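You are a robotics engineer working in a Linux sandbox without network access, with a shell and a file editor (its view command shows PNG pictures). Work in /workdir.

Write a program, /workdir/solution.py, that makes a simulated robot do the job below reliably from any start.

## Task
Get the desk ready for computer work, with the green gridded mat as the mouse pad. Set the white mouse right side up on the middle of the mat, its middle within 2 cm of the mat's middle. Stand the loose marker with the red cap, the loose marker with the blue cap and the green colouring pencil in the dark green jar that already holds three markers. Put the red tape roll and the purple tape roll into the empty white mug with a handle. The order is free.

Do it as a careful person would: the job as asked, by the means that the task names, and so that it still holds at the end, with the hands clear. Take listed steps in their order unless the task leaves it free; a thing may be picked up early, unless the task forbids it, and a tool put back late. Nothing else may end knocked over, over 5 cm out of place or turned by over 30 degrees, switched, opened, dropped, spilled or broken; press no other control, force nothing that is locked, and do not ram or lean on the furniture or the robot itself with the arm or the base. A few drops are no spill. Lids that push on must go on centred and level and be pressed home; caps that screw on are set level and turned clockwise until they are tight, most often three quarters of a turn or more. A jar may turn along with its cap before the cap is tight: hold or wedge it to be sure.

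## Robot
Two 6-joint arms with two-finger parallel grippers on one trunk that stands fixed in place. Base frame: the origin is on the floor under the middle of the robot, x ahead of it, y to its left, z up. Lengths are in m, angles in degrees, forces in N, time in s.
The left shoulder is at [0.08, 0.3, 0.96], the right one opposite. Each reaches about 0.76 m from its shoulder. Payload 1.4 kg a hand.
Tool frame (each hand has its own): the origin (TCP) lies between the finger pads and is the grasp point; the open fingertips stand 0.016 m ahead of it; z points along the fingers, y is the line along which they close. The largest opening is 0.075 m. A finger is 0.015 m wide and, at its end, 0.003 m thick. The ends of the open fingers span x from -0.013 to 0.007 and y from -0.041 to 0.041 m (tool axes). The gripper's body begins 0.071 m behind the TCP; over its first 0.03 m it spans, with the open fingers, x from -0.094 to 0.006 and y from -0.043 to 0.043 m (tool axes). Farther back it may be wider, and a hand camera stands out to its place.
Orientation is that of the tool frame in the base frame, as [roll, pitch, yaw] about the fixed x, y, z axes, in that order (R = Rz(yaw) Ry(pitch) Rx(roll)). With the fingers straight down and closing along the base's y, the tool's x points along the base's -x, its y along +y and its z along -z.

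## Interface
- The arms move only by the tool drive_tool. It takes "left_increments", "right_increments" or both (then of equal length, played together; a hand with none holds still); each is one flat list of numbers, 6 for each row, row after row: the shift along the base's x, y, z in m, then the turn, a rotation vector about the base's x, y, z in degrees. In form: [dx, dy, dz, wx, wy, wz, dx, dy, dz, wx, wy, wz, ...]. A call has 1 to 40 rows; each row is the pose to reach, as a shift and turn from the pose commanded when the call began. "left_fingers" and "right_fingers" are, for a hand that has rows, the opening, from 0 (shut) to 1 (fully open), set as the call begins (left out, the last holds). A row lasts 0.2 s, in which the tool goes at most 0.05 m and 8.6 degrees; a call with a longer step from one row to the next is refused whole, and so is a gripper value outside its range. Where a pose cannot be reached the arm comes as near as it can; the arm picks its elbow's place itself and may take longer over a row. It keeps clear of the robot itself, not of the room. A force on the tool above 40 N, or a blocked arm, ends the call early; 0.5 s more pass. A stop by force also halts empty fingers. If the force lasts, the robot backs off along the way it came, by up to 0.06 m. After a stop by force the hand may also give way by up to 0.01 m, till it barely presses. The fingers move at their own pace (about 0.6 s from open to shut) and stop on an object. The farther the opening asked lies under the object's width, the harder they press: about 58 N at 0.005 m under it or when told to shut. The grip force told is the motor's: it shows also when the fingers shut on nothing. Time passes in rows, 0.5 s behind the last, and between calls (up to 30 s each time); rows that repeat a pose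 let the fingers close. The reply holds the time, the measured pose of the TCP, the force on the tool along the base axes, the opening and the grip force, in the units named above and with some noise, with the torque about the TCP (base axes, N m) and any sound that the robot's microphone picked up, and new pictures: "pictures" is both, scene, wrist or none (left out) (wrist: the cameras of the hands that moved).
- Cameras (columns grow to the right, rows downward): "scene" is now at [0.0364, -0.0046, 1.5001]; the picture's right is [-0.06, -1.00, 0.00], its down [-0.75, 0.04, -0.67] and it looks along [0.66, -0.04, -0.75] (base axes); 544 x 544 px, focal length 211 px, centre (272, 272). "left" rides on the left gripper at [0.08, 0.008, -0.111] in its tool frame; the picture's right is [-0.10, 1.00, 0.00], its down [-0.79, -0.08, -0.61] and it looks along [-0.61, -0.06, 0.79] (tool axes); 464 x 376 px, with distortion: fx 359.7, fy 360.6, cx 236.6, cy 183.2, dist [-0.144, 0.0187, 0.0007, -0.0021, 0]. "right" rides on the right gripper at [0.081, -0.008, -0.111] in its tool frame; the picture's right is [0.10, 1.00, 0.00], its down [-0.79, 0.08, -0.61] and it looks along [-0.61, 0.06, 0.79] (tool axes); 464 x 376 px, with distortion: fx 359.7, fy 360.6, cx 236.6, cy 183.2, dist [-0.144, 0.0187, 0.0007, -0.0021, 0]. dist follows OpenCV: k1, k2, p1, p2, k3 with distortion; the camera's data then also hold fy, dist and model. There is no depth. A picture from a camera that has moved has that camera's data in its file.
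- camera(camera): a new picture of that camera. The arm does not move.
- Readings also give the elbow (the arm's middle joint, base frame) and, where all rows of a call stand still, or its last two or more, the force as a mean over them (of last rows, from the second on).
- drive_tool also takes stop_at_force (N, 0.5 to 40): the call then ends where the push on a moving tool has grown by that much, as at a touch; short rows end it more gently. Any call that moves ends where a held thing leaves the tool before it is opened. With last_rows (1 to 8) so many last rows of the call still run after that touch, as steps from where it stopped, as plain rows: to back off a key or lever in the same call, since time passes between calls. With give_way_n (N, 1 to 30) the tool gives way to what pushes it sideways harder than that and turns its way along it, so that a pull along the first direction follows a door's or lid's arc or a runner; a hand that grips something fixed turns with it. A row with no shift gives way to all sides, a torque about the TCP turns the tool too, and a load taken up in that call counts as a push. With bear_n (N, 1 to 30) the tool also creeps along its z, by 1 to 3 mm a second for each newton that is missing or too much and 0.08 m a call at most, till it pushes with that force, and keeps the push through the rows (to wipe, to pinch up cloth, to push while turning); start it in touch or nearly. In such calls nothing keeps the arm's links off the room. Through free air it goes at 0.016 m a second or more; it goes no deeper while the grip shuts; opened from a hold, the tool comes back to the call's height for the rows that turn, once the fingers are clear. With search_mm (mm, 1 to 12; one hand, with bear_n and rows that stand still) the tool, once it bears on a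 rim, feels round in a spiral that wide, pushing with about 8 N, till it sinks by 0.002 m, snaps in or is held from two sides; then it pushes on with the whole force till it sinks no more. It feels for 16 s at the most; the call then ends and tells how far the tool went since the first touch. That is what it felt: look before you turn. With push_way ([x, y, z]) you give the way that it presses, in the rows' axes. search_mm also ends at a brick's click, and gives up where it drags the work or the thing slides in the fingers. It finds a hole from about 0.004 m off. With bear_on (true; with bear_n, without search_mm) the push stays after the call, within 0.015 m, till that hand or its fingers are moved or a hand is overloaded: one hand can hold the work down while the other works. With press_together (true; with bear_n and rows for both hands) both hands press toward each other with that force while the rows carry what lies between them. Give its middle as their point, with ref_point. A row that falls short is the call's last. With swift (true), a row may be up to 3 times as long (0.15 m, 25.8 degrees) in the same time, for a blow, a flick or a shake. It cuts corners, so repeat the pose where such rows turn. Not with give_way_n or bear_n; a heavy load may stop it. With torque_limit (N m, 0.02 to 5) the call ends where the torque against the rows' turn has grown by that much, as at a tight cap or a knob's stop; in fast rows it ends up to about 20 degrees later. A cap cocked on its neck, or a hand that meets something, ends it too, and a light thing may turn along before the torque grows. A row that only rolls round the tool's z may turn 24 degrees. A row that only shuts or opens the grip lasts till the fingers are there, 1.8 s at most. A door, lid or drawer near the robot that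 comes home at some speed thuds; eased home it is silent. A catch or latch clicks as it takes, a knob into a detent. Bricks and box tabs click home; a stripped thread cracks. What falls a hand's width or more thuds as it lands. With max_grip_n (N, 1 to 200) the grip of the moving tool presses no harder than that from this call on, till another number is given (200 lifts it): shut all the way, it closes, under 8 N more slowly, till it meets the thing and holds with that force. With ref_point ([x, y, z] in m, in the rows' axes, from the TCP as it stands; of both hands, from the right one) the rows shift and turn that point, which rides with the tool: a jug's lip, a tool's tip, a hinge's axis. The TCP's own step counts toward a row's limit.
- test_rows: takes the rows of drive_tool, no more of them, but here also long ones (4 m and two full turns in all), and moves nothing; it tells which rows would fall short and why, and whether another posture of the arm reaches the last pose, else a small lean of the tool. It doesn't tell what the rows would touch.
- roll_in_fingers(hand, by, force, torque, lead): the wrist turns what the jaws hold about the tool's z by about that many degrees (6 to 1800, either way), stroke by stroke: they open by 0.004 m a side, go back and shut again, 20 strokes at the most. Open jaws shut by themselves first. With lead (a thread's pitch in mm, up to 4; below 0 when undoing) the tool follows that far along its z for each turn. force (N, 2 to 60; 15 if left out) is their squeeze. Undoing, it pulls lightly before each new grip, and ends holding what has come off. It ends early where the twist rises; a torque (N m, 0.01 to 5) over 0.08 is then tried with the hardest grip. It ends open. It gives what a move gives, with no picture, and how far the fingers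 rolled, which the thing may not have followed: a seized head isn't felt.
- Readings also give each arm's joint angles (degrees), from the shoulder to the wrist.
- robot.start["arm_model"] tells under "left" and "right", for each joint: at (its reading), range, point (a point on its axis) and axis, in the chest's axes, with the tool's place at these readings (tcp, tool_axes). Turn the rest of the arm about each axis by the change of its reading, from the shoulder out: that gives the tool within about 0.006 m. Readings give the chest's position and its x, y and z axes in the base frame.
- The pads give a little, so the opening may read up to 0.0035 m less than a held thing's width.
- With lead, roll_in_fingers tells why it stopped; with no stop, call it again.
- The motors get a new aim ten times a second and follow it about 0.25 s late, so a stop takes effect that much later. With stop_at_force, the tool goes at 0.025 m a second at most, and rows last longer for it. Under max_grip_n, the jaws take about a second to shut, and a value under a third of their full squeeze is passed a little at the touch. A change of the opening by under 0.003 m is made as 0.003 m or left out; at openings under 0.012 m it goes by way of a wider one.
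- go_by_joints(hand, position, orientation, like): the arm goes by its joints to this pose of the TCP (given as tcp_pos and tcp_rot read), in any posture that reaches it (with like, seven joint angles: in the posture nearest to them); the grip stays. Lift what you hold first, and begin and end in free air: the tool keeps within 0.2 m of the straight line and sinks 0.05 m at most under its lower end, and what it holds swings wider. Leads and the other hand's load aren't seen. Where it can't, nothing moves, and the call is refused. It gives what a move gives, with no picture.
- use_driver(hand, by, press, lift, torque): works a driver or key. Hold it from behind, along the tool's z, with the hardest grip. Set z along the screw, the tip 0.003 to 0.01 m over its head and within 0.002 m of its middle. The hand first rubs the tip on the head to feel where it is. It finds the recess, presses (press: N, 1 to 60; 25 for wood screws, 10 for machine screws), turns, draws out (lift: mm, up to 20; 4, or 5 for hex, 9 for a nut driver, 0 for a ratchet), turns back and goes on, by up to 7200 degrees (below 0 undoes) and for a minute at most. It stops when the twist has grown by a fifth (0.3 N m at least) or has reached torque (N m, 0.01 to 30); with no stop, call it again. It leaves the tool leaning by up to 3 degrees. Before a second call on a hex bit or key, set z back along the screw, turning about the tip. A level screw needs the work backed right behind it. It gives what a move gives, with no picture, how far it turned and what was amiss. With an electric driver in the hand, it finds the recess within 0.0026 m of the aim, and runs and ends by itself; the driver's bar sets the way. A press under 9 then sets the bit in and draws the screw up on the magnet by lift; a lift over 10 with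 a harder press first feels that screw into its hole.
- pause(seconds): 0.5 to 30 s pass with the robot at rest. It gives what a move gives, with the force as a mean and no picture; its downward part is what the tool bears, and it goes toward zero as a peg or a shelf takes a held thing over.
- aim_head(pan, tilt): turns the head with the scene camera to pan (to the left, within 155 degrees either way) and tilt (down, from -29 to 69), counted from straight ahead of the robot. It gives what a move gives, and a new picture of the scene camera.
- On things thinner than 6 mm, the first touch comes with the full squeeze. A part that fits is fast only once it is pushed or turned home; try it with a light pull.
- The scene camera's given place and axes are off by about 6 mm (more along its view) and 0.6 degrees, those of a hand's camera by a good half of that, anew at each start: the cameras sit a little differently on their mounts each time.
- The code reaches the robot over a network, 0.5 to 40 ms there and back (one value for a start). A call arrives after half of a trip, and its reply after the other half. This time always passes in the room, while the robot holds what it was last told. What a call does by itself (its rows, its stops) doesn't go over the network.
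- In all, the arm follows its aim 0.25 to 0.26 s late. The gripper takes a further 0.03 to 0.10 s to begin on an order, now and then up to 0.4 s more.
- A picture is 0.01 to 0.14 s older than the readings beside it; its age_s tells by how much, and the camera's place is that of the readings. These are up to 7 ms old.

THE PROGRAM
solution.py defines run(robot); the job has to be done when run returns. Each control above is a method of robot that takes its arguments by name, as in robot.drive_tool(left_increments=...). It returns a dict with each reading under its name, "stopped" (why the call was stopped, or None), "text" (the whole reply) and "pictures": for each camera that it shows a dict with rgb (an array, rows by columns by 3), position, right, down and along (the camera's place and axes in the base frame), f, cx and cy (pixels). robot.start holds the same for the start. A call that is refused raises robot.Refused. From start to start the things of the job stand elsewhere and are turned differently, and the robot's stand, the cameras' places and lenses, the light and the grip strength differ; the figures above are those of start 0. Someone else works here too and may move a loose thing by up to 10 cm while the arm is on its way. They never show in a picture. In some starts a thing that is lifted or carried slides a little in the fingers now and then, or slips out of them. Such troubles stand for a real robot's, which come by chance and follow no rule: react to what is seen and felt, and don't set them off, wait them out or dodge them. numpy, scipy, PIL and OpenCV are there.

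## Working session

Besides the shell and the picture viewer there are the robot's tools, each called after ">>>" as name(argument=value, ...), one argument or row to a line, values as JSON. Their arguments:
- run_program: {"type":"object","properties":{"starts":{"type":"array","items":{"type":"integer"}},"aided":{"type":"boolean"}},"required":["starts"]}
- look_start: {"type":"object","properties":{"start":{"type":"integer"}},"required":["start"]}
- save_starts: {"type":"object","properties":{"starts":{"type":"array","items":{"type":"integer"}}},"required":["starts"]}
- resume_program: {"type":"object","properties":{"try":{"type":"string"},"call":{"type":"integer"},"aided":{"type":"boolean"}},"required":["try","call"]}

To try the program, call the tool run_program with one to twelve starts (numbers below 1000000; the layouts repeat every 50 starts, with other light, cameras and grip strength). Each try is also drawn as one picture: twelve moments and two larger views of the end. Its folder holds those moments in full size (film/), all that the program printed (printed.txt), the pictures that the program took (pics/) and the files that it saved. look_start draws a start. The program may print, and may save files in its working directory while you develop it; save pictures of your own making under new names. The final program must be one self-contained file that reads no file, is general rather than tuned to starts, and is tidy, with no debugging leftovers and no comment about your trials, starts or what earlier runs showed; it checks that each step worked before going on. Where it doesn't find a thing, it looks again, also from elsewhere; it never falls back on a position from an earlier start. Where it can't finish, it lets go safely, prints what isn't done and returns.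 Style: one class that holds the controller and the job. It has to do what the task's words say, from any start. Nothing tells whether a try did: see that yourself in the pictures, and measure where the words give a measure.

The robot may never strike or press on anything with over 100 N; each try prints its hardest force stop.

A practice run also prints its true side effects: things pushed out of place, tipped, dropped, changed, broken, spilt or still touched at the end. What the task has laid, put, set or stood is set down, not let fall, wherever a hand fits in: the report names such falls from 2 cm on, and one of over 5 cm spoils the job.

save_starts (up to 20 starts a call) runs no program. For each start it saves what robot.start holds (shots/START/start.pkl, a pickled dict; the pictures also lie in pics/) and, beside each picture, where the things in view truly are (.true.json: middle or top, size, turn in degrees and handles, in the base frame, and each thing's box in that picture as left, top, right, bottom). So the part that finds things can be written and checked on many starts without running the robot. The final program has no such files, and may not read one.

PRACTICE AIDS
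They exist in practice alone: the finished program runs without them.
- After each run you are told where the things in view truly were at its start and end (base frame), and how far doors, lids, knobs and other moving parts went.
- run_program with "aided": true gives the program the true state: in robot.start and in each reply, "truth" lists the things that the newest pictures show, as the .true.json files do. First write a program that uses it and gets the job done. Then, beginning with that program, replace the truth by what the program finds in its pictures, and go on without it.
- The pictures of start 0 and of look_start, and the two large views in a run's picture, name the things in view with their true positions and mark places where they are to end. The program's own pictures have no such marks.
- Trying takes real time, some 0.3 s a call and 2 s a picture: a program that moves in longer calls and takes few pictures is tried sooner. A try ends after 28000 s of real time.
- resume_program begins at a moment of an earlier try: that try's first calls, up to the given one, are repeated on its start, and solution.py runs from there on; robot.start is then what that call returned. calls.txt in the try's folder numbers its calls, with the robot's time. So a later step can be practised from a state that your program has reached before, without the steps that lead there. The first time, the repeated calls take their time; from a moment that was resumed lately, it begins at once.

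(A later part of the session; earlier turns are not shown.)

```bash
cd /workdir && cat > tab2.py <<'E'
import json,sys,pickle
for s in map(int,sys.argv[1:]):
    seen={}
    for c in ('scene','left','right'):
        for t in json.load(open(f'shots/{s}/pics/000_{c}.true.json'))['things']:
            seen[(t['name'],tuple(t['centre']))]=t
    st=pickle.load(open(f'shots/{s}/start.pkl','rb'))
    o=f"{s} h{st['head pan, tilt']} f{st['pictures']['scene']['f']:.0f} "
    for k in sorted(seen):
        t=seen[k]
        if 'size' in t and t['size'][2]<0.12 and t['name']!='phone': o+=f"{t['name'].split()[-1][:4]}({t['centre'][0]:.2f},{t['centre'][1]:.2f},{t['yaw']:.0f}{'' if not t['tilt'] else ' T%d'%t['tilt']}) "
        elif t['name'] in('keyboard enter key',): o+=f"key{t['centre']} "
    print(o)
E
python3 tab2.py $(seq 12 35)
```

```text
12 h[11.7, 54.8] f219 mug(0.56,-0.08,90) penc(0.40,-0.15,91) mat(0.48,0.09,90) key[0.437, 0.39, 0.763] jar(0.67,0.23,166) mark(0.36,-0.13,-90) mark(0.47,-0.16,-113) roll(0.42,0.00,90) roll(0.54,0.26,78) mous(0.39,0.26,-85) 
13 h[-0.6, 55.0] f262 mug(0.56,-0.13,90) penc(0.53,-0.24,-23) mat(0.48,0.04,90) key[0.437, 0.34, 0.763] jar(0.64,0.08,115) mark(0.36,-0.15,-85) mark(0.41,-0.20,-85) roll(0.42,-0.05,90) roll(0.63,0.22,106) mous(0.44,0.24,-85) 
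14 h[6.9, 60.1] f206 mug(0.56,-0.13,90) penc(0.48,-0.18,90) mat(0.48,0.04,90) key[0.437, 0.34, 0.763] jar(0.62,0.09,-85) mark(0.36,-0.16,111) mark(0.43,-0.18,90) roll(0.42,-0.05,90) roll(0.51,0.24,-82) mous(0.42,0.25,-85) 
15 h[6.2, 46.4] f269 mug(0.61,-0.13,90) penc(0.52,-0.15,-91) mat(0.49,0.05,1) key[0.487, 0.34, 0.763] jar(0.71,0.12,-14) mark(0.42,-0.13,99) mark(0.48,-0.22,81) roll(0.40,0.10,1) roll(0.66,0.25,34) mous(0.50,0.23,-85) 
16 h[-1.0, 57.2] f243 mug(0.55,-0.16,-77) penc(0.48,-0.18,90) mat(0.44,0.06,-174) key[0.437, 0.34, 0.763] jar(0.66,0.11,179) mark(0.38,-0.18,90) mark(0.42,-0.14,-82) roll(0.54,0.01,-174) roll(0.59,0.26,-24) mous(0.39,0.22,-85) 
17 h[-16.8, 64.9] f212 mug(0.56,-0.18,90) penc(0.48,-0.23,90) mat(0.48,-0.01,90) key[0.437, 0.29, 0.763] jar(0.63,0.03,170) mark(0.37,-0.25,-98) mark(0.43,-0.25,-74) roll(0.42,-0.10,90) roll(0.63,0.22,-85) mous(0.41,0.16,-85) 
18 h[-13.3, 44.8] f254 mug(0.61,-0.18,90) penc(0.53,-0.23,90) mat(0.53,-0.01,90) key[0.487, 0.29, 0.763] jar(0.73,0.04,-116) mark(0.41,-0.15,101) mark(0.48,-0.23,90) roll(0.47,-0.10,90) roll(0.73,0.12,-80) mous(0.53,0.18,-85) 
19 h[-1.8, 44.6] f229 mug(0.61,-0.13,90) penc(0.53,-0.18,90) mat(0.53,0.04,90) key[0.487, 0.34, 0.763] jar(0.69,0.10,-110) mark(0.40,-0.15,91) mark(0.47,-0.21,-102) roll(0.47,-0.05,90) roll(0.67,0.21,22) mous(0.46,0.23,-85) 
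20 h[1.6, 50.9] f262 mug(0.56,-0.08,90) penc(0.48,-0.13,90) mat(0.48,0.09,90) key[0.437, 0.39, 0.763] jar(0.64,0.10,-165) mark(0.38,-0.13,90) mark(0.43,-0.16,85) roll(0.42,0.00,90) roll(0.69,0.20,52) mous(0.52,0.29,-85) 
21 h[-8.2, 52.8] f207 mug(0.56,-0.13,90) penc(0.48,-0.21,73) mat(0.48,0.04,90) key[0.437, 0.34, 0.763] jar(0.66,0.09,-18) mark(0.37,-0.17,103) mark(0.43,-0.18,90) roll(0.42,-0.05,90) roll(0.63,0.27,-74) mous(0.51,0.22,-85) 
22 h[5.5, 48.3] f268 mug(0.56,-0.13,90) penc(0.49,-0.20,84) mat(0.48,0.04,90) key[0.437, 0.34, 0.763] jar(0.62,0.13,82) mark(0.38,-0.18,90) mark(0.43,-0.21,-85) roll(0.42,-0.05,90) roll(0.67,0.27,78) mous(0.47,0.21,-85) 
23 h[7.0, 47.5] f266 mug(0.61,-0.13,90) penc(0.55,-0.19,-93) mat(0.53,0.04,90) key[0.487, 0.34, 0.763] jar(0.71,0.06,-124) mark(0.40,-0.16,-91) mark(0.45,-0.18,99) roll(0.47,-0.05,90) roll(0.73,0.19,-60) mous(0.60,0.23,-85) 
24 h[1.7, 57.3] f226 mug(0.51,-0.13,90) penc(0.43,-0.18,90) mat(0.43,0.04,90) key[0.387, 0.34, 0.763] jar(0.63,0.15,-171) mark(0.30,-0.14,-84) mark(0.38,-0.18,90) roll(0.37,-0.05,90) roll(0.43,0.23,114) mous(0.32,0.21,-85) 
25 h[2.6, 56.3] f230 mug(0.56,-0.18,90) penc(0.48,-0.23,90) mat(0.45,0.02,-7) key[0.437, 0.29, 0.763] jar(0.68,0.11,173) mark(0.36,-0.19,-81) mark(0.45,-0.23,95) roll(0.37,0.09,-7) roll(0.62,0.21,111) mous(0.42,0.19,-85) 
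26 h[-2.0, 48.9] f254 mug(0.60,-0.22,-83) penc(0.53,-0.23,90) mat(0.53,-0.01,90) key[0.487, 0.29, 0.763] jar(0.71,0.07,-150) mark(0.41,-0.17,-89) mark(0.48,-0.23,90) roll(0.47,-0.10,90) roll(0.73,0.20,-67) mous(0.50,0.17,-85) 
27 h[-4.1, 58.6] f232 mug(0.56,-0.13,90) penc(0.48,-0.18,90) mat(0.48,0.04,90) key[0.437, 0.34, 0.763] jar(0.66,0.08,38) mark(0.35,-0.13,97) mark(0.43,-0.18,90) roll(0.42,-0.05,90) roll(0.55,0.27,18) mous(0.39,0.22,-85) 
28 h[-2.6, 46.1] f282 mug(0.56,-0.18,90) penc(0.48,-0.23,90) mat(0.48,-0.01,90) key[0.437, 0.29, 0.763] jar(0.67,0.03,-154) mark(0.38,-0.23,90) mark(0.44,-0.22,-84) roll(0.42,-0.10,90) roll(0.69,0.12,6) mous(0.46,0.17,-85) 
29 h[2.5, 50.6] f223 mug(0.61,-0.08,90) penc(0.53,-0.13,90) mat(0.53,0.09,90) key[0.487, 0.39, 0.763] jar(0.69,0.19,5) mark(0.43,-0.13,90) mark(0.48,-0.13,90) roll(0.47,0.00,90) roll(0.60,0.30,54) mous(0.50,0.27,-85) 
30 h[-4.3, 54.0] f224 mug(0.56,-0.18,90) penc(0.47,-0.23,82) mat(0.48,-0.01,90) key[0.437, 0.29, 0.763] jar(0.64,-0.00,87) mark(0.38,-0.27,76) mark(0.43,-0.23,90) roll(0.42,-0.10,90) roll(0.68,0.11,23) mous(0.38,0.19,-85) 
31 h[16.5, 52.9] f205 mug(0.61,-0.08,90) penc(0.52,-0.16,105) mat(0.49,0.12,-1) key[0.487, 0.39, 0.763] jar(0.70,0.14,110) mark(0.40,-0.08,91) mark(0.46,-0.12,88) roll(0.40,0.18,-1) roll(0.62,0.30,-61) mous(0.43,0.28,-85) 
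32 h[-1.4, 60.6] f206 mug(0.56,-0.13,90) penc(0.48,-0.18,90) mat(0.48,0.04,90) key[0.437, 0.34, 0.763] jar(0.66,0.12,11) mark(0.37,-0.17,104) mark(0.43,-0.17,-98) roll(0.42,-0.05,90) roll(0.53,0.21,55) mous(0.39,0.23,-85) 
33 h[-3.1, 53.0] f230 mug(0.56,-0.13,90) penc(0.48,-0.18,90) mat(0.48,0.04,90) key[0.437, 0.34, 0.763] jar(0.64,0.09,160) mark(0.37,-0.21,63) mark(0.43,-0.16,-93) roll(0.42,-0.05,90) roll(0.64,0.23,104) mous(0.38,0.22,-85) 
34 h[-6.3, 60.9] f205 mug(0.61,-0.18,90) penc(0.53,-0.23,90) mat(0.53,-0.01,90) key[0.487, 0.29, 0.763] jar(0.68,0.04,163) mark(0.40,-0.25,101) mark(0.50,-0.27,88) roll(0.47,-0.10,90) roll(0.60,0.18,-14) mous(0.42,0.19,-85) 
35 h[-6.1, 61.2] f274 mug(0.56,-0.13,90) penc(0.48,-0.18,90) mat(0.48,0.04,90) key[0.437, 0.34, 0.763] jar(0.64,0.06,137) mark(0.38,-0.20,-88) mark(0.43,-0.18,90) roll(0.42,-0.05,90) roll(0.48,0.21,-119) mous(0.37,0.22,-85) 
```

View /workdir/shots/9/pics/000_scene.png

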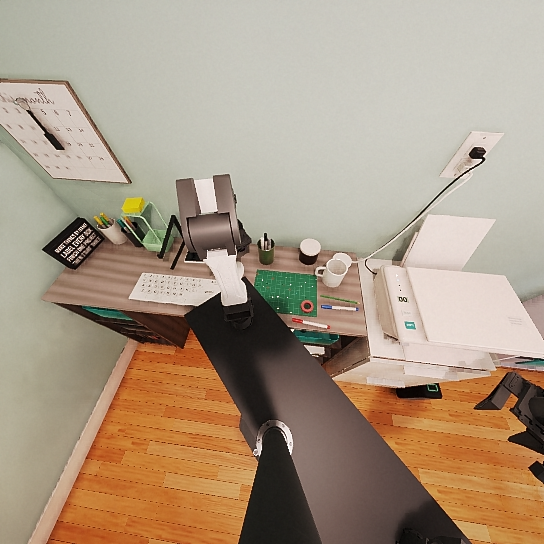

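```bash
cd /workdir && python3 -c "
import json
d=json.load(open('shots/9/pics/000_scene.true.json'))
for t in d['things']: print(t)
print(d.keys())
"; python3 - <<'E'
import cv2,numpy as np
ims=[]
for s in (4,13,3):
    ims.append(np.hstack([cv2.imread(f'/workdir/shots/{s}/pics/000_{c}.png') for c in('left','right')]+[cv2.resize(cv2.imread(f'/workdir/shots/{s}/pics/000_scene.png')[180:368,160:392],(464,376),interpolation=cv2.INTER_CUBIC)]))
cv2.imwrite('/workdir/v/a.png',np.vstack(ims))
E
```

```text
{'name': 'wireless mouse', 'centre': [0.174, 0.528, 0.766], 'size': [0.058, 0.095, 0.033], 'yaw': -40.0, 'tilt': 0, 'foot_top_z': [0.75, 0.783], 'box': [236, 262, 244, 278]}
{'name': 'craft mat', 'centre': [0.276, 0.332, 0.751], 'size': [0.26, 0.19, 0.002], 'yaw': 135.0, 'tilt': 0, 'foot_top_z': [0.75, 0.752], 'box': [254, 269, 317, 317]}
{'name': 'paint marker', 'centre': [0.264, 0.17, 0.756], 'size': [0.14, 0.014, 0.012], 'yaw': 129.0, 'tilt': 0, 'foot_top_z': [0.75, 0.762], 'box': [292, 318, 330, 329]}
{'name': 'marker jar', 'centre': [0.32, 0.513, 0.8], 'size': [0.074, 0.072, 0.1], 'yaw': 54.0, 'tilt': 0, 'foot_top_z': [0.75, 0.85], 'box': [257, 239, 275, 265]}
{'name': 'paint marker', 'centre': [0.394, 0.145, 0.756], 'size': [0.14, 0.014, 0.012], 'yaw': 137.0, 'tilt': 0, 'foot_top_z': [0.75, 0.762], 'box': [321, 305, 359, 311]}
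{'name': 'colouring pencil', 'centre': [0.424, 0.167, 0.753], 'size': [0.158, 0.007, 0.007], 'yaw': 129.0, 'tilt': 0, 'foot_top_z': [0.75, 0.757], 'box': [320, 295, 360, 304]}
{'name': 'washi tape roll', 'centre': [0.297, 0.226, 0.759], 'size': [0.046, 0.046, 0.015], 'yaw': 135.0, 'tilt': 0, 'foot_top_z': [0.752, 0.767], 'box': [301, 301, 313, 313]}
{'name': 'blank mug', 'centre': [0.454, 0.268, 0.797], 'size': [0.117, 0.08, 0.095], 'yaw': 135.0, 'tilt': 0, 'foot_top_z': [0.75, 0.845], 'handles': [[0.417, 0.304, 0.804]], 'box': [315, 259, 348, 287]}
{'name': 'washi tape roll', 'centre': [0.264, 0.637, 0.757], 'size': [0.046, 0.046, 0.015], 'yaw': 75.0, 'tilt': 0, 'foot_top_z': [0.75, 0.765]}
{'name': 'keyboard delete key', 'centre': [0.07, 0.544, 0.763], 'handles': [[0.07, 0.544, 0.765]], 'moves': 'slides', 'axis': [0.0, 0.0, -1.0], 'now': -0.0, 'shut_open': [0.0, 0.002], 'box': [207, 280, 218, 285]}
{'name': 'paint marker', 'centre': [0.304, 0.514, 0.824], 'size': [0.014, 0.012, 0.14], 'yaw': 54.0, 'tilt': 0, 'foot_top_z': [0.754, 0.894], 'box': [260, 237, 264, 250]}
{'name': 'keyboard enter key', 'centre': [0.033, 0.514, 0.763], 'handles': [[0.033, 0.514, 0.765]], 'moves': 'slides', 'axis': [0.0, 0.0, -1.0], 'now': -0.0, 'shut_open': [0.0, 0.002], 'box': [202, 289, 217, 295]}
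{'name': 'paint marker', 'centre': [0.33, 0.526, 0.824], 'size': [0.014, 0.012, 0.14], 'yaw': 54.0, 'tilt': 0, 'foot_top_z': [0.754, 0.894], 'box': [264, 233, 268, 250]}
{'name': 'paint marker', 'centre': [0.327, 0.498, 0.824], 'size': [0.014, 0.012, 0.14], 'yaw': 54.0, 'tilt': 0, 'foot_top_z': [0.754, 0.894], 'box': [267, 237, 271, 250]}
{'name': 'laptop stand', 'centre': [0.096, 0.704, 0.826], 'size': [0.236, 0.193, 0.152], 'yaw': -45.0, 'tilt': 0, 'foot_top_z': [0.75, 0.902], 'box': [157, 215, 185, 270]}
{'name': 'phone', 'centre': [0.095, 0.704, 0.754], 'size': [0.072, 0.145, 0.009], 'yaw': 49.0, 'tilt': 0, 'foot_top_z': [0.75, 0.759], 'box': [184, 250, 205, 263]}
dict_keys(['time_s', 'things'])
```

View /workdir/v/a.png

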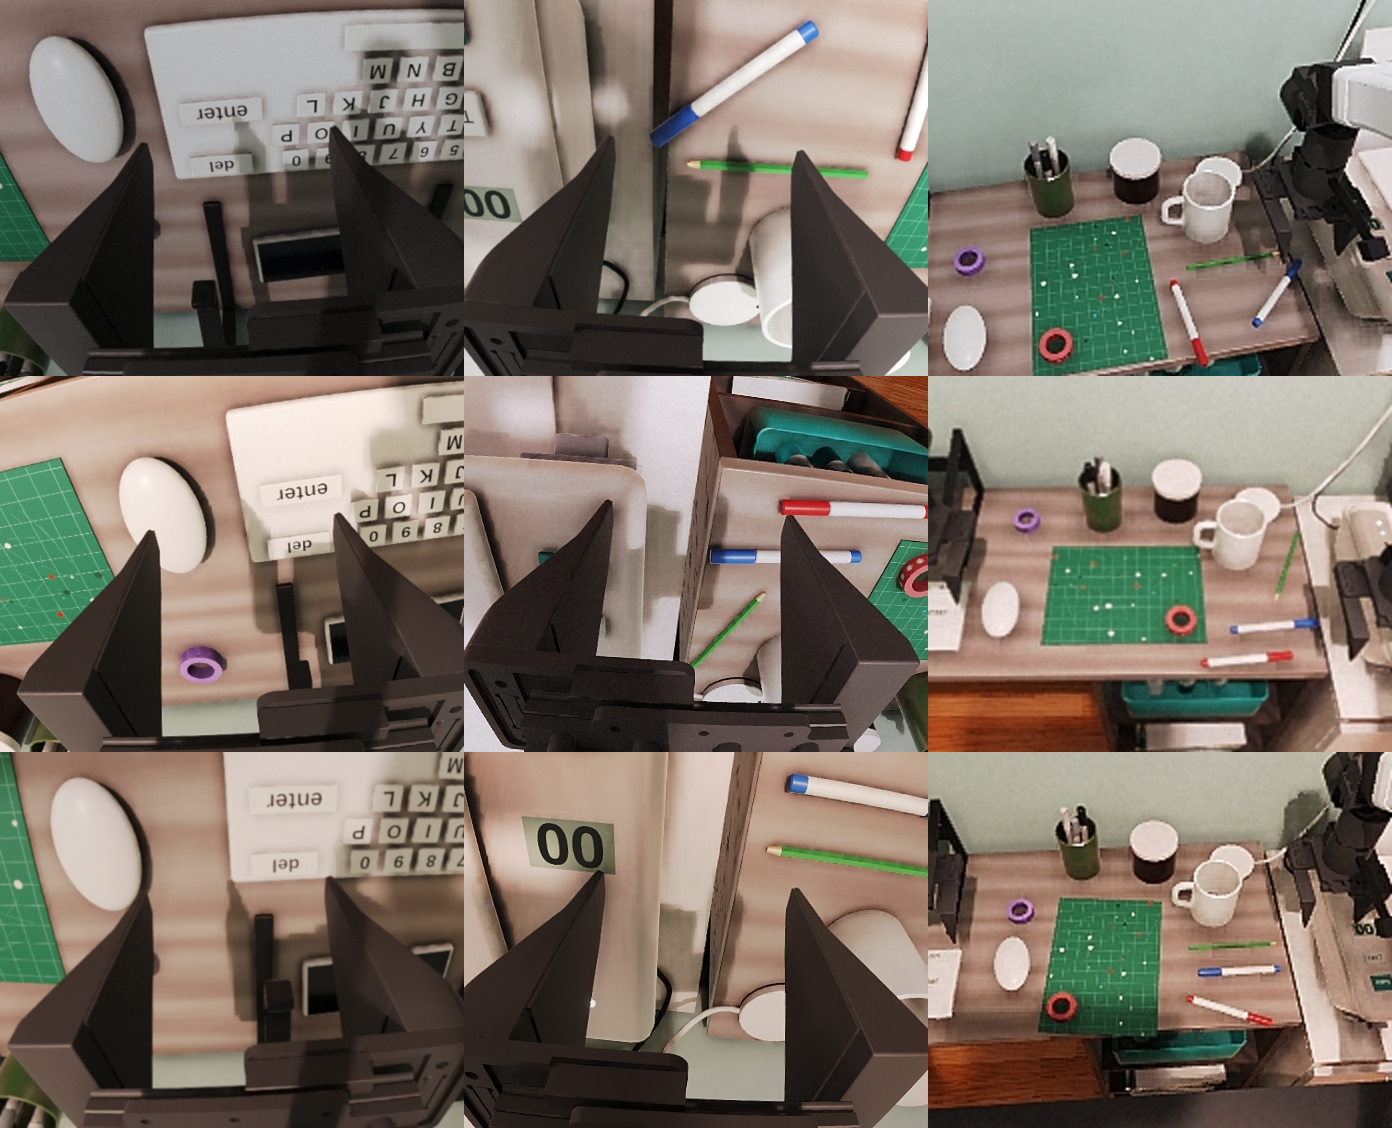

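```bash
cd /workdir && cat > kin.py <<'E'
import numpy as np, pickle, cv2
from scipy.spatial.transform import Rotation as Rot
def rv(v): return Rot.from_rotvec(v).as_matrix()
def logr(R): return Rot.from_matrix(R).as_rotvec()
def unit(v): v=np.asarray(v,float); return v/np.linalg.norm(v)
J=[0,1,3,4,5,6]
class Arm:
    def __init__(s,m,chest):
        s.q0=np.radians(m['at'])[J]; s.lim=np.radians(m['range'])[J]
        s.p=np.array(m['point'])[J]+chest; s.a=np.array([unit(m['axis'][j]) for j in J])
        s.t=np.array(m['tcp'])+chest
        u,_,v=np.linalg.svd(np.array(m['tool_axes']).T); s.R=u@v
    def fk(s,q,full=False):
        R=np.eye(3);t=np.zeros(3);P=[];A=[]
        for i in range(6):
            P.append(R@s.p[i]+t);A.append(R@s.a[i])
            r=cv2.Rodrigues(s.a[i]*(q[i]-s.q0[i]))[0]
            t=t+R@(s.p[i]-r@s.p[i]);R=R@r
        if full: return R@s.t+t,R@s.R,np.array(P),np.array(A)
        return R@s.t+t,R@s.R
    def ik(s,p,R,q=None):
        q=(s.q0 if q is None else q).copy()
        for it in range(60):
            t,Q,P,A=s.fk(q,True)
            e=np.r_[p-t,0.2*logr(R@Q.T)]
            if np.linalg.norm(e)<1e-4: break
            Jm=np.vstack([np.cross(A,t-P).T,0.2*A.T])
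            d=np.linalg.solve(Jm.T@Jm+1e-4*np.eye(6),Jm.T@e)
            q=np.clip(q+d*min(1,0.4/np.abs(d).max()),s.lim[:,0],s.lim[:,1])
        return q,np.linalg.norm(e)
def tool(head,pitch,roll=0):
    """fingers down, pitched forward by pitch toward heading, rolled about own z"""
    return rv([0,0,np.radians(head)])@rv([0,-np.radians(pitch),0])@np.diag([-1.,1,-1])@rv([0,0,np.radians(roll)])
class Ctl:
    def __init__(s,robot):
        s.r=robot; s.last=robot.start; s.log=[('start',{},robot.start)]
    def call(s,name,**k):
        s.last=getattr(s.r,name)(**k); s.log.append((name,k,s.last)); return s.last
    def pose(s,h):
        return np.array(s.last[h+'_tcp_pos']),Rot.from_euler('xyz',s.last[h+'_tcp_rot'],degrees=True).as_matrix()
    def move(s,h,p,R=None,step=0.04,hold=0,fingers=None,**k):
        p0,R0=s.pose(h); d=np.array(p)-p0; w=np.zeros(3) if R is None else np.degrees(logr(R@R0.T))
        return s.rel(h,d,w,step,hold,fingers,**k)
    def rel(s,h,d,w=(0,0,0),step=0.04,hold=0,fingers=None,**k):
        n=int(max(1,np.ceil(np.linalg.norm(d)/step),np.ceil(np.linalg.norm(w)/8)))
        rows=[np.r_[d,w]*min(1,(i+1)/n) for i in range(n+hold)]
        k[h+'_increments']=[float(x) for x in np.ravel(rows)]
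        if fingers is not None: k[h+'_fingers']=fingers
        return s.call('drive_tool',**k)
    def save(s): pickle.dump(s.log,open('log.pkl','wb'))
E
cat > e1.py <<'E'
def run(robot):
    c=Ctl(robot)
    def show(h,p,R):
        a,B=c.pose(h)
        print(h,np.round(p,3),'err mm',np.round((a-p)*1000,1),'deg',np.round(np.degrees(logr(B@R.T)),1),'F',c.last[h+'_wrist_force'],c.last['stopped'],c.last['time_s'])
    try:
        c.move('right',[0.35,-0.3,1.05],tool(0,0)); print(c.last['text']); print(c.last.keys())
        c.move('left',[0.35,0.3,1.05],tool(0,0))
        for h,sg in(('left',1),('right',-1)):
            for p,pit,roll in [((.36,.09,1.0),-15,0),((.36,.09,.93),0,0),((.42,.09,.86),0,0),((.45,.09,.80),0,0),((.46,.16,.9),0,80),((.46,.02,.9),0,-80),((.40,.09,.95),-20,0),((.40,.09,.86),20,0),((.36,.09,1.0),-15,0)]:
                hd=np.degrees(np.arctan2(p[1]-sg*.3,p[0]-.06))
                R=tool(hd*0.3,pit,roll); p=np.array(p)
                c.move(h,p,R); show(h,p,R)
                c.move(h,p,R,pictures='wrist'); show(h,p,R)
            c.move(h,[0.3,sg*0.38,1.05],tool(0,0))
        c.call('aim_head',pan=5,tilt=55); print(c.last['text'])
        c.move('left',[0.42,0.05,1.0],tool(0,0),fingers=0.6)
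        c.move('right',[0.42,-0.15,1.02],rv([np.radians(40),0,0])@tool(90,0),pictures='both')
        c.move('left',[0.40,0.0,1.0],tool(80,0))
        r=robot.camera(camera='right'); print(r.keys(), r['text']); c.log.append(('camera',{},r))
    finally: c.save()
E
cat kin.py e1.py > solution.py
```

```text
(no output)
```

>>> run_program(
  starts=[0],
  aided=true,
)

```text
start 0: the program ran to its end; ended at 55 s after 45 calls; force stops 0; side effects: none; picture: runs/003_start0/film.png
truly, at the start (base frame, m): wireless mouse middle [0.415, 0.281, 0.766], turned -85.0 degrees; craft mat middle [0.48, 0.09, 0.751], turned 90.0 degrees; paint marker middle [0.38, -0.13, 0.756], turned 90.0 degrees; marker jar middle [0.646, 0.125, 0.8], turned 67.0 degrees; paint marker middle [0.43, -0.13, 0.756], turned 90.0 degrees; colouring pencil middle [0.469, -0.155, 0.753], turned -84.0 degrees; washi tape roll middle [0.42, 0.0, 0.759], turned 90.0 degrees; blank mug middle [0.56, -0.081, 0.797], turned 90.0 degrees; washi tape roll middle [0.686, 0.299, 0.757], turned 29.0 degrees; printer test page key middle [0.385, -0.305, 0.868], slid to -0.0 (shut 0.0, open 0.002); printer copy key middle [0.345, -0.305, 0.868], slid to -0.0 (shut 0.0, open 0.002); printer ink door middle [0.32, -0.31, 0.795], turned to 0.0 degrees (shut 0.0, open 70.0); keyboard enter key middle [0.437, 0.39, 0.763], slid to -0.0 (shut 0.0, open 0.002); keyboard delete key middle [0.484, 0.385, 0.763], slid to -0.0 (shut 0.0, open 0.002); keyboard p key middle [0.46, 0.436, 0.763], slid to -0.0 (shut 0.0, open 0.002); keyboard l key middle [0.437, 0.455, 0.763], slid to -0.0 (shut 0.0, open 0.002)
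truly, at the end (base frame, m): wireless mouse middle [0.415, 0.281, 0.766], turned -85.0 degrees; craft mat middle [0.48, 0.09, 0.751], turned 90.0 degrees; paint marker middle [0.38, -0.13, 0.756], turned 90.0 degrees; marker jar middle [0.646, 0.125, 0.8], turned 67.0 degrees; paint marker middle [0.43, -0.13, 0.756], turned 90.0 degrees; colouring pencil middle [0.469, -0.155, 0.753], turned -84.0 degrees; washi tape roll middle [0.42, 0.0, 0.759], turned 90.0 degrees; blank mug middle [0.56, -0.081, 0.797], turned 90.0 degrees; washi tape roll middle [0.686, 0.299, 0.757], turned 29.0 degrees; printer test page key middle [0.385, -0.305, 0.868], slid to -0.0 (shut 0.0, open 0.002); printer copy key middle [0.345, -0.305, 0.868], slid to -0.0 (shut 0.0, open 0.002); printer ink door middle [0.32, -0.31, 0.795], turned to 0.0 degrees (shut 0.0, open 70.0); phone charging pad cord middle [0.664, -0.306, 0.955]; paint marker middle [0.63, 0.123, 0.824], turned 67.0 degrees; printer cord middle [0.683, -0.324, 0.931]; paint marker middle [0.652, 0.14, 0.824], turned 67.0 degrees
truly, parts that move: printer test page key slides from 0 (shut) to 2 (open) mm: -0 at the start, -0 to -0 on the way, -0 at the end; printer copy key slides from 0 (shut) to 2 (open) mm: -0 at the start, -0 to -0 on the way, -0 at the end; printer ink door turns from 0 (shut) to 70 (open) degrees: 0 at the start, 0 to 0 on the way, 0 at the end; keyboard enter key slides from 0 (shut) to 2 (open) mm: -0 at the start, -0 to -0 on the way, -0 at the end; keyboard delete key slides from 0 (shut) to 2 (open) mm: -0 at the start, -0 to -0 on the way, -0 at the end; keyboard p key slides from 0 (shut) to 2 (open) mm: -0 at the start, -0 to -0 on the way, -0 at the end; keyboard l key slides from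 0 (shut) to 2 (open) mm: -0 at the start, -0 to -0 on the way, -0 at the end; keyboard zero key slides from 0 (shut) to 2 (open) mm: -0 at the start, -0 to -0 on the way, -0 at the end
] err mm [  -9.5 -332.8   20.5] deg [  2.3 -14.2 -13.6] F [-3.5, -1.9, -1.3] None 30.1
right [0.36 0.09 0.93] err mm [  -1.  -100.3   27.8] deg [ 0.3 -0.  -4. ] F [-3.9, -3.5, -1.4] None 32.0
right [0.36 0.09 0.93] err mm [ -0.2 -90.4  23.2] deg [ 0.7 -0.3 -4. ] F [6.1, 6.1, 3.7] None 32.9
right [0.42 0.09 0.86] err mm [-52.7 -76.6  77.1] deg [ 0.7 -0.3 -1.9] F [3.6, 2.1, 0.8] None 33.8
right [0.42 0.09 0.86] err mm [-49.4 -72.1  69.9] deg [ 0.6 -0.4 -1.9] F [-9.8, -10.1, -4.2] None 34.5
right [0.45 0.09 0.8 ] err mm [-70.9 -63.2 111.1] deg [ 0.5 -0.2 -1.2] F [-6.3, -6.5, -2.8] None 35.3
right [0.45 0.09 0.8 ] err mm [-64.3 -57.1 100.8] deg [ 0.9 -0.8 -1.1] F [2.7, 1.8, 0.2] None 36.0
right [0.46 0.16 0.9 ] err mm [ -73.7 -125.    -0.6] deg [ 0.3 -1.6 76.1] F [5.6, 5.1, 1.4] None 36.9
right [0.46 0.16 0.9 ] err mm [ -73.9 -123.    -0.4] deg [ 0.2 -1.6 74.4] F [-4.0, -3.5, -1.0] None 37.6
right [0.46 0.02 0.9 ] err mm [-70.6  16.2   0. ] deg [  2.3  -0.2 -79.3] F [2.2, 2.1, 0.9] None 38.4
right [0.46 0.02 0.9 ] err mm [-68.6  14.3  -1.9] deg [  2.3  -0.3 -75.6] F [4.7, 3.9, 1.3] None 39.3
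right [0.4  0.09 0.95] err mm [ -8.7 -55.5 -52.1] deg [  6.8 -20.8   1.1] F [0.9, 0.3, 0.3] None 40.1
right [0.4  0.09 0.95] err mm [-10.4 -56.5 -56.7] deg [  6.4 -20.3   1.3] F [3.5, 3.4, 1.8] None 40.8
right [0.4  0.09 0.86] err mm [-0.6 -0.6 -4.3] deg [-0.3  0.7  0.8] F [9.8, 10.2, -0.3] None 42.0
right [0.4  0.09 0.86] err mm [-0.2 -0.9 -3.3] deg [-0.1  0.5  0. ] F [1.2, 1.4, -1.1] None 42.7
right [0.36 0.09 1.  ] err mm [  30.2    0.7 -100. ] deg [  7.5 -27.1  -0.9] F [-3.1, -3.4, 0.7] None 43.8
right [0.36 0.09 1.  ] err mm [ 30.7   1.1 -98.3] deg [  7.7 -27.2  -0.9] F [1.3, 1.1, -1.1] None 44.5
time_s: 48.8
left_tcp_pos: [0.3199, 0.3069, 1.0251]
left_tcp_rot: [-179.6, -1.3, 177.5]
left_wrist_force: [2.0, 0.3, 1.5]
left_moment: [-0.03, -0.02, 0.02]
left_grip_width: 0.075
left_grip_force: 0.1
left_joint angles: [-1.1, 9.0, 0.0, 84.8, 87.5, 89.7, -3.6]
left_elbow: [0.1209, 0.301, 1.2209]
right_tcp_pos: [0.3066, -0.3464, 1.0315]
right_tcp_rot: [-179.8, 0.1, -179.2]
right_wrist_force: [-0.3, 0.8, -1.4]
right_moment: [0.0, -0.02, 0.04]
right_grip_width: 0.075
right_grip_force: 0.1
right_joint angles: [-8.9, 5.7, 0.0, 86.8, 87.4, 90.2, -9.6]
right_elbow: [0.1058, -0.307, 1.2229]
chest position: [0.0, 0.0002, 0.9602]
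chest axes: [[1.0, 0.0, 0.0], [0.0, 1.0, 0.0], [0.0, 0.0, 1.0]]
head pan, tilt: [5.1, 54.9]
dict_keys(['stopped', 'text', 'taken', 'truth', 'pictures']) taken
```

```bash
cd /workdir && ls runs/003_start0 runs/003_start0/film; ls runs/003_start0/pics | head -8; grep -E "^(left|right) \[" runs/003_start0/printed.txt | head -20; python3 - <<'E'
import pickle
L=pickle.load(open('runs/003_start0/log.pkl','rb'))
for i,(n,k,r) in enumerate(L):
    ex=[l for l in r['text'].split('\n') if not l.startswith(('left_','right_','time_s','chest','head'))]
    h='left' if 'left_increments' in k else 'right'
    print(i,h,r.get(h+'_joint angles'),ex, set(r)-set(L[0][2]))
E
```

```text
runs/003_start0:
calls.txt
film
film.png
log.pkl
pics
printed.txt
solution.py

runs/003_start0/film:
00_0s.png
01_6s.png
02_13s.png
03_19s.png
04_25s.png
05_30s.png
06_35s.png
07_41s.png
08_48s.png
09_49s.png
10_53s.png
11_55s.png
000_left.json
000_left.png
000_right.json
000_right.png
000_scene.json
000_scene.png
004_left.json
004_left.png
left [0.36 0.09 1.  ] err mm [ -4.3 200.8  20.2] deg [ -1.4 -14.3   9.9] F [-1.1, 0.1, -2.6] None 3.9
left [0.36 0.09 1.  ] err mm [ -5.  189.4  20.2] deg [ -1.4 -14.2   9.3] F [-1.1, 1.2, 0.3] None 4.6
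left [0.36 0.09 0.93] err mm [-1.   0.1  0.7] deg [ 0.   0.2 -0.1] F [-3.1, 1.5, -0.6] None 6.4
left [0.36 0.09 0.93] err mm [-0.5 -0.5 -0.3] deg [ 0.1  0.3 -0.1] F [-4.4, 2.8, -0.2] None 7.1
left [0.42 0.09 0.86] err mm [ 0.1 -3.5  1.8] deg [-0.2 -0.5  0.1] F [-0.2, -0.8, 0.0] None 8.4
left [0.42 0.09 0.86] err mm [ 0.7 -0.7 -0.2] deg [-0.  -0.2  0.1] F [-4.6, 2.4, -0.2] None 9.1
left [0.45 0.09 0.8 ] err mm [-0.1  1.4  0.8] deg [0.2 0.4 0.1] F [-10.1, 4.8, 0.0] None 10.1
left [0.45 0.09 0.8 ] err mm [ 2.5 -0.3  1.3] deg [-0.1 -0.3 -0. ] F [2.4, -1.7, -0.2] None 10.8
left [0.46 0.16 0.9 ] err mm [-1.1 -0.8 -9.4] deg [0.4 0.2 0.1] F [4.1, -4.2, -0.1] None 13.4
left [0.46 0.16 0.9 ] err mm [-2.8  2.  -3.7] deg [ 0.4  0.7 -0.3] F [5.9, -3.3, -0.4] None 14.1
left [0.46 0.02 0.9 ] err mm [ 0.8 63.6  8.9] deg [  1.   -0.1 -66. ] F [-7.1, 3.0, -0.8] None 17.1
left [0.46 0.02 0.9 ] err mm [-0.1  1.  -9.7] deg [ 0.4  0.8 -0.1] F [10.1, -5.3, 2.0] None 19.4
left [0.4  0.09 0.95] err mm [ 41.3 -52.5 -34.9] deg [  7.2 -14.3  57.4] F [-4.9, 1.8, -0.7] None 20.8
left [0.4  0.09 0.95] err mm [ 37.3 -49.3 -38.5] deg [  6.9 -13.2  53.8] F [2.5, -1.1, 1.4] None 21.5
left [0.4  0.09 0.86] err mm [ 0.3  2.3 -2.4] deg [0.1 1.1 0.1] F [5.8, -3.8, -0.2] None 23.7
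left [0.4  0.09 0.86] err mm [-1.   0.6 -0.6] deg [ 0.2 -0.  -0.1] F [1.8, 0.1, -0.5] None 24.5
left [0.36 0.09 1.  ] err mm [  7.5   0.  -33.9] deg [ -2.1 -10.5  -0.1] F [-9.4, 5.1, -5.0] None 25.9
left [0.36 0.09 1.  ] err mm [  7.8  -0.2 -33.8] deg [ -2.  -10.5   0. ] F [-5.2, 2.3, -1.5] None 26.6
right [0.36 0.09 1.  ] err mm [  -7.  -351.1   22.4] deg [  2.2 -14.8 -14.2] F [-1.1, -2.0, -1.0] None 29.3
right [0.36 0.09 1.  ] err mm [  -9.5 -332.8   20.5] deg [  2.3 -14.2 -13.6] F [-3.5, -1.9, -1.3] None 30.1
0 right [11.7, 26.3, 0.0, 93.7, 59.7, 89.6, 11.6] [] set()
1 right [2.0, 16.0, 0.0, 76.9, 87.5, 89.8, 2.2] ['right hand out of reach, approached as far as the arm can: row 5 (row 5: joint 4 at its end (1 is at the shoulder); short by 0.026 m and 0.0 degrees)', "right joints allow a turn about the tool's z of: [120.0, -120.0]"] {"right joints allow a turn about the tool's z of", 'right hand out of reach, approached as far as the arm can'}
2 left [-0.3, 16.4, 0.0, 76.7, 87.4, 90.0, -0.2] ['left hand out of reach, approached as far as the arm can: row 5 (row 5: joint 4 at its end (1 is at the shoulder); short by 0.026 m and 0.0 degrees)', "left joints allow a turn about the tool's z of: [120.0, -120.0]"] {'left hand out of reach, approached as far as the arm can', "left joints allow a turn about the tool's z of"}
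3 left [1.6, 16.4, 0.0, 76.6, 87.6, 90.0, 1.1] ['left hand out of reach, approached as far as the arm can: row 1 (row 1: joint 4 at its end (1 is at the shoulder); short by 0.023 m and 2.0 degrees)', "left joints allow a turn about the tool's z of: [120.0, -120.0]"] {'left hand out of reach, approached as far as the arm can', "left joints allow a turn about the tool's z of"}
4 left [3.6, 16.4, 0.0, 76.6, 87.6, 90.0, 2.5] ['left hand out of reach, approached as far as the arm can: row 1 (row 1: joint 4 at its end (1 is at the shoulder); short by 0.023 m and 2.0 degrees)', "left joints allow a turn about the tool's z of: [120.0, -120.0]"] {'left hand out of reach, approached as far as the arm can', "left joints allow a turn about the tool's z of"}
5 left [32.5, 30.8, 0.0, 76.6, 72.8, 89.9, 21.9] ["left joints allow a turn about the tool's z of: [140.0, -90.0]"] {"left joints allow a turn about the tool's z of"}
6 left [32.4, 31.0, 0.0, 76.4, 72.8, 89.9, 21.9] ["left joints allow a turn about the tool's z of: [140.0, -90.0]"] {"left joints allow a turn about the tool's z of"}
7 left [28.7, 45.7, 0.0, 67.6, 66.2, 90.1, 19.7] ["left joints allow a turn about the tool's z of: [140.0, -100.0]"] {"left joints allow a turn about the tool's z of"}
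8 left [28.3, 46.0, 0.0, 67.6, 66.2, 90.1, 19.4] ["left joints allow a turn about the tool's z of: [140.0, -100.0]"] {"left joints allow a turn about the tool's z of"}
9 left [26.3, 57.0, 0.0, 61.2, 62.2, 90.0, 17.9] ["left joints allow a turn about the tool's z of: [140.0, -100.0]"] {"left joints allow a turn about the tool's z of"}
10 left [26.4, 56.9, 0.0, 61.2, 61.6, 90.0, 17.9] ["left joints allow a turn about the tool's z of: [140.0, -100.0]"] {"left joints allow a turn about the tool's z of"}
11 left [24.8, 41.1, 0.0, 69.2, 70.1, 90.3, -60.9] ["left joints allow a turn about the tool's z of: [50.0, -190.0]"] {"left joints allow a turn about the tool's z of"}
12 left [24.5, 40.7, 0.0, 68.6, 71.6, 90.2, -61.6] ["left joints allow a turn about the tool's z of: [50.0, -190.0]"] {"left joints allow a turn about the tool's z of"}
13 left [26.0, 58.9, 0.0, 32.8, 88.2, 90.9, 29.5] ['left hand out of reach, approached as far as the arm can: row 12 (row 12: joint 4 at its end (1 is at the shoulder); short by 0.005 m and 4.0 degrees)', "left joints allow a turn about the tool's z of: [0.0, -90.0]"] {'left hand out of reach, approached as far as the arm can', "left joints allow a turn about the tool's z of"}
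14 left [29.8, 52.9, 0.0, 48.2, 79.8, 90.0, 99.2] ["left joints allow a turn about the tool's z of: [20.0, -10.0]"] {"left joints allow a turn about the tool's z of"}
15 left [27.8, 53.7, 0.0, 42.1, 87.2, 85.8, 76.3] ['left hand out of reach, approached as far as the arm can: row 4 (row 4: joint 4 at its end (1 is at the shoulder); short by 0.009 m and 7.0 degrees)', "left joints allow a turn about the tool's z of: [0.0, -40.0]"] {'left hand out of reach, approached as far as the arm can', "left joints allow a turn about the tool's z of"}
16 left [27.5, 54.4, 0.0, 41.9, 87.8, 85.1, 72.3] ['left hand out of reach, approached as far as the arm can: row 1 (row 1: joint 4 at its end (1 is at the shoulder); short by 0.004 m and 4.0 degrees)', "left joints allow a turn about the tool's z of: [0.0, -40.0]"] {'left hand out of reach, approached as far as the arm can', "left joints allow a turn about the tool's z of"}
17 left [32.1, 25.3, 0.0, 101.6, 35.5, 97.1, 21.6] ["left joints allow a turn about the tool's z of: [140.0, -100.0]"] {"left joints allow a turn about the tool's z of"}
18 left [32.7, 24.4, 0.0, 102.6, 34.5, 97.8, 21.7] ["left joints allow a turn about the tool's z of: [140.0, -100.0]"] {"left joints allow a turn about the tool's z of"}
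19 left [31.2, 37.2, 0.0, 59.3, 87.6, 88.4, 20.6] ['left hand out of reach, approached as far as the arm can: row 4 (row 4: joint 4 at its end (1 is at the shoulder); short by 0.011 m and 3.0 degrees)', "left joints allow a turn about the tool's z of: [140.0, -100.0]"] {'left hand out of reach, approached as far as the arm can', "left joints allow a turn about the tool's z of"}
20 left [31.3, 37.2, 0.0, 59.2, 87.6, 88.4, 20.7] ['left hand out of reach, approached as far as the arm can: row 1 (row 1: joint 4 at its end (1 is at the shoulder); short by 0.017 m and 5.0 degrees)', "left joints allow a turn about the tool's z of: [140.0, -100.0]"] {'left hand out of reach, approached as far as the arm can', "left joints allow a turn about the tool's z of"}
21 left [-1.1, 9.0, 0.0, 84.7, 87.5, 89.7, -3.5] ['left hand out of reach, approached as far as the arm can: row 7 (row 7: joint 4 at its end (1 is at the shoulder); short by 0.038 m and 1.0 degrees)', "left joints allow a turn about the tool's z of: [120.0, -130.0]"] {'left hand out of reach, approached as far as the arm can', "left joints allow a turn about the tool's z of"}
22 right [6.8, 15.9, 0.0, 76.8, 87.5, 90.0, 5.4] ['right hand out of reach, approached as far as the arm can: row 1 (row 1: joint 4 at its end (1 is at the shoulder); short by 0.01 m and 1.0 degrees)', "right joints allow a turn about the tool's z of: [110.0, -130.0]"] {"right joints allow a turn about the tool's z of", 'right hand out of reach, approached as far as the arm can'}
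23 right [9.9, 16.3, 0.0, 76.7, 87.5, 89.9, 7.7] ['right hand out of reach, approached as far as the arm can: row 1 (row 1: joint 4 at its end (1 is at the shoulder); short by 0.019 m and 1.0 degrees)', "right joints allow a turn about the tool's z of: [110.0, -130.0]"] {"right joints allow a turn about the tool's z of", 'right hand out of reach, approached as far as the arm can'}
24 right [41.1, 44.7, 0.0, 47.6, 87.4, 89.8, 29.4] ['right hand out of reach, approached as far as the arm can: row 7 (row 7: joint 4 at its end (1 is at the shoulder); short by 0.026 m and 1.0 degrees)', "right joints allow a turn about the tool's z of: [90.0, -10.0]"] {"right joints allow a turn about the tool's z of", 'right hand out of reach, approached as far as the arm can'}
25 right [41.9, 46.4, 0.0, 45.5, 87.4, 89.7, 30.2] ['right hand out of reach, approached as far as the arm can: row 1 (row 1: joint 4 at its end (1 is at the shoulder); short by 0.024 m and 1.0 degrees)', "right joints allow a turn about the tool's z of: [90.0, -10.0]"] {"right joints allow a turn about the tool's z of", 'right hand out of reach, approached as far as the arm can'}
26 right [42.6, 51.5, 0.0, 40.1, 87.7, 89.8, 30.3] ['right hand out of reach, approached as far as the arm can: row 1 (row 1: joint 4 at its end (1 is at the shoulder); short by 0.012 m and 1.0 degrees)', "right joints allow a turn about the tool's z of: [90.0, -10.0]"] {"right joints allow a turn about the tool's z of", 'right hand out of reach, approached as far as the arm can'}
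27 right [42.7, 53.6, 0.0, 37.9, 87.9, 89.9, 30.4] ['right hand out of reach, approached as far as the arm can: row 1 (row 1: joint 4 at its end (1 is at the shoulder); short by 0.02 m and 0.0 degrees)', "right joints allow a turn about the tool's z of: [80.0, -10.0]"] {"right joints allow a turn about the tool's z of", 'right hand out of reach, approached as far as the arm can'}
28 right [42.8, 58.9, 0.0, 32.3, 88.4, 89.8, 30.5] ['right hand out of reach, approached as far as the arm can: row 1 (row 1: joint 4 at its end (1 is at the shoulder); short by 0.012 m and 0.0 degrees)', "right joints allow a turn about the tool's z of: [90.0, 0.0]"] {"right joints allow a turn about the tool's z of", 'right hand out of reach, approached as far as the arm can'}
29 right [42.8, 61.6, 0.0, 29.3, 87.9, 89.9, 30.4] ['right hand out of reach, approached as far as the arm can: row 1 (row 1: joint 4 at its end (1 is at the shoulder); short by 0.025 m and 0.0 degrees)', "right joints allow a turn about the tool's z of: [90.0, 0.0]"] {"right joints allow a turn about the tool's z of", 'right hand out of reach, approached as far as the arm can'}
30 right [42.9, 61.5, 0.0, 29.7, 87.3, 89.9, 32.0] ['right hand out of reach, approached as far as the arm can: row 1 (row 1: joint 4 at its end (1 is at the shoulder); short by 0.012 m and 6.0 degrees)', "right joints allow a turn about the tool's z of: [80.0, 0.0]"] {"right joints allow a turn about the tool's z of", 'right hand out of reach, approached as far as the arm can'}
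31 right [42.9, 61.7, 0.0, 29.4, 87.4, 89.9, 33.8] ['right hand out of reach, approached as far as the arm can: row 1 (row 1: joint 4 at its end (1 is at the shoulder); short by 0.012 m and 6.0 degrees)', "right joints allow a turn about the tool's z of: [80.0, 0.0]"] {"right joints allow a turn about the tool's z of", 'right hand out of reach, approached as far as the arm can'}
32 right [42.8, 62.4, 0.0, 27.9, 87.6, 89.9, 30.5] ['right hand out of reach, approached as far as the arm can: row 1 (row 1: joint 4 at its end (1 is at the shoulder); short by 0.005 m and 4.0 degrees)', "right joints allow a turn about the tool's z of: [90.0, 0.0]"] {"right joints allow a turn about the tool's z of", 'right hand out of reach, approached as far as the arm can'}
33 right [42.8, 63.1, 0.0, 26.8, 88.0, 89.9, 26.8] ['right hand out of reach, approached as far as the arm can: row 1 (row 1: joint 4 at its end (1 is at the shoulder); short by 0.005 m and 4.0 degrees)', "right joints allow a turn about the tool's z of: [90.0, -10.0]"] {"right joints allow a turn about the tool's z of", 'right hand out of reach, approached as far as the arm can'}
34 right [42.8, 63.1, 0.0, 26.8, 87.9, 89.9, 26.8] ['right hand out of reach, approached as far as the arm can: row 1 (row 1: joint 4 at its end (1 is at the shoulder); short by 0.026 m and 7.0 degrees)', "right joints allow a turn about the tool's z of: [90.0, -10.0]"] {"right joints allow a turn about the tool's z of", 'right hand out of reach, approached as far as the arm can'}
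35 right [42.9, 62.9, 0.0, 28.4, 87.2, 89.9, 26.8] ['right hand out of reach, approached as far as the arm can: row 1 (row 1: joint 4 at its end (1 is at the shoulder); short by 0.025 m and 7.0 degrees)', "right joints allow a turn about the tool's z of: [90.0, -10.0]"] {"right joints allow a turn about the tool's z of", 'right hand out of reach, approached as far as the arm can'}
36 right [49.8, 54.0, 0.0, 53.6, 56.3, 100.8, 32.7] ["right joints allow a turn about the tool's z of: [80.0, -150.0]"] {"right joints allow a turn about the tool's z of"}
37 right [49.8, 53.8, 0.0, 53.7, 56.4, 101.0, 33.5] ["right joints allow a turn about the tool's z of: [80.0, -150.0]"] {"right joints allow a turn about the tool's z of"}
38 right [49.5, 66.7, 0.0, 18.6, 83.8, 97.3, 33.9] ["right hand out of reach, approached as far as the arm can: row 2 (row 2: the arm can't take that pose from this posture; short by 0.026 m and 6.0 degrees)", "right joints allow a turn about the tool's z of: [80.0, 0.0]"] {"right joints allow a turn about the tool's z of", 'right hand out of reach, approached as far as the arm can'}
39 right [49.4, 66.7, 0.0, 18.2, 84.0, 97.3, 33.9] ["right hand out of reach, approached as far as the arm can: row 1 (row 1: the arm can't take that pose from this posture; short by 0.025 m and 7.0 degrees)", "right joints allow a turn about the tool's z of: [80.0, 0.0]"] {"right joints allow a turn about the tool's z of", 'right hand out of reach, approached as far as the arm can'}
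40 right [-8.9, 5.7, 0.0, 86.8, 87.3, 90.3, -9.7] ['right hand out of reach, approached as far as the arm can: row 13 (row 13: joint 4 at its end (1 is at the shoulder); short by 0.037 m and 2.0 degrees)', "right joints allow a turn about the tool's z of: [130.0, -110.0]"] {"right joints allow a turn about the tool's z of", 'right hand out of reach, approached as far as the arm can'}
41 right [-8.9, 5.7, 0.0, 86.8, 87.4, 90.2, -9.6] [] set()
42 left [18.8, 22.5, 0.0, 69.8, 87.6, 89.6, 17.4] ['left hand out of reach, approached as far as the arm can: row 4 (row 4: joint 4 at its end (1 is at the shoulder); short by 0.02 m and 0.0 degrees)', "left joints allow a turn about the tool's z of: [140.0, -100.0]"] {'left hand out of reach, approached as far as the arm can', "left joints allow a turn about the tool's z of"}
43 right [11.5, 18.6, 0.0, 75.4, 76.0, 50.8, -74.2] ["right joints allow a turn about the tool's z of: [200.0, -40.0]"] {"right joints allow a turn about the tool's z of"}
44 left [22.2, 25.8, 0.0, 66.2, 87.8, 89.7, 39.5] ['left hand out of reach, approached as far as the arm can: row 3 (row 3: joint 4 at its end (1 is at the shoulder); short by 0.009 m and 4.0 degrees)', "left joints allow a turn about the tool's z of: [10.0, -80.0]"] {'left hand out of reach, approached as far as the arm can', "left joints allow a turn about the tool's z of"}
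45 right None ['taken'] {'taken'}
```

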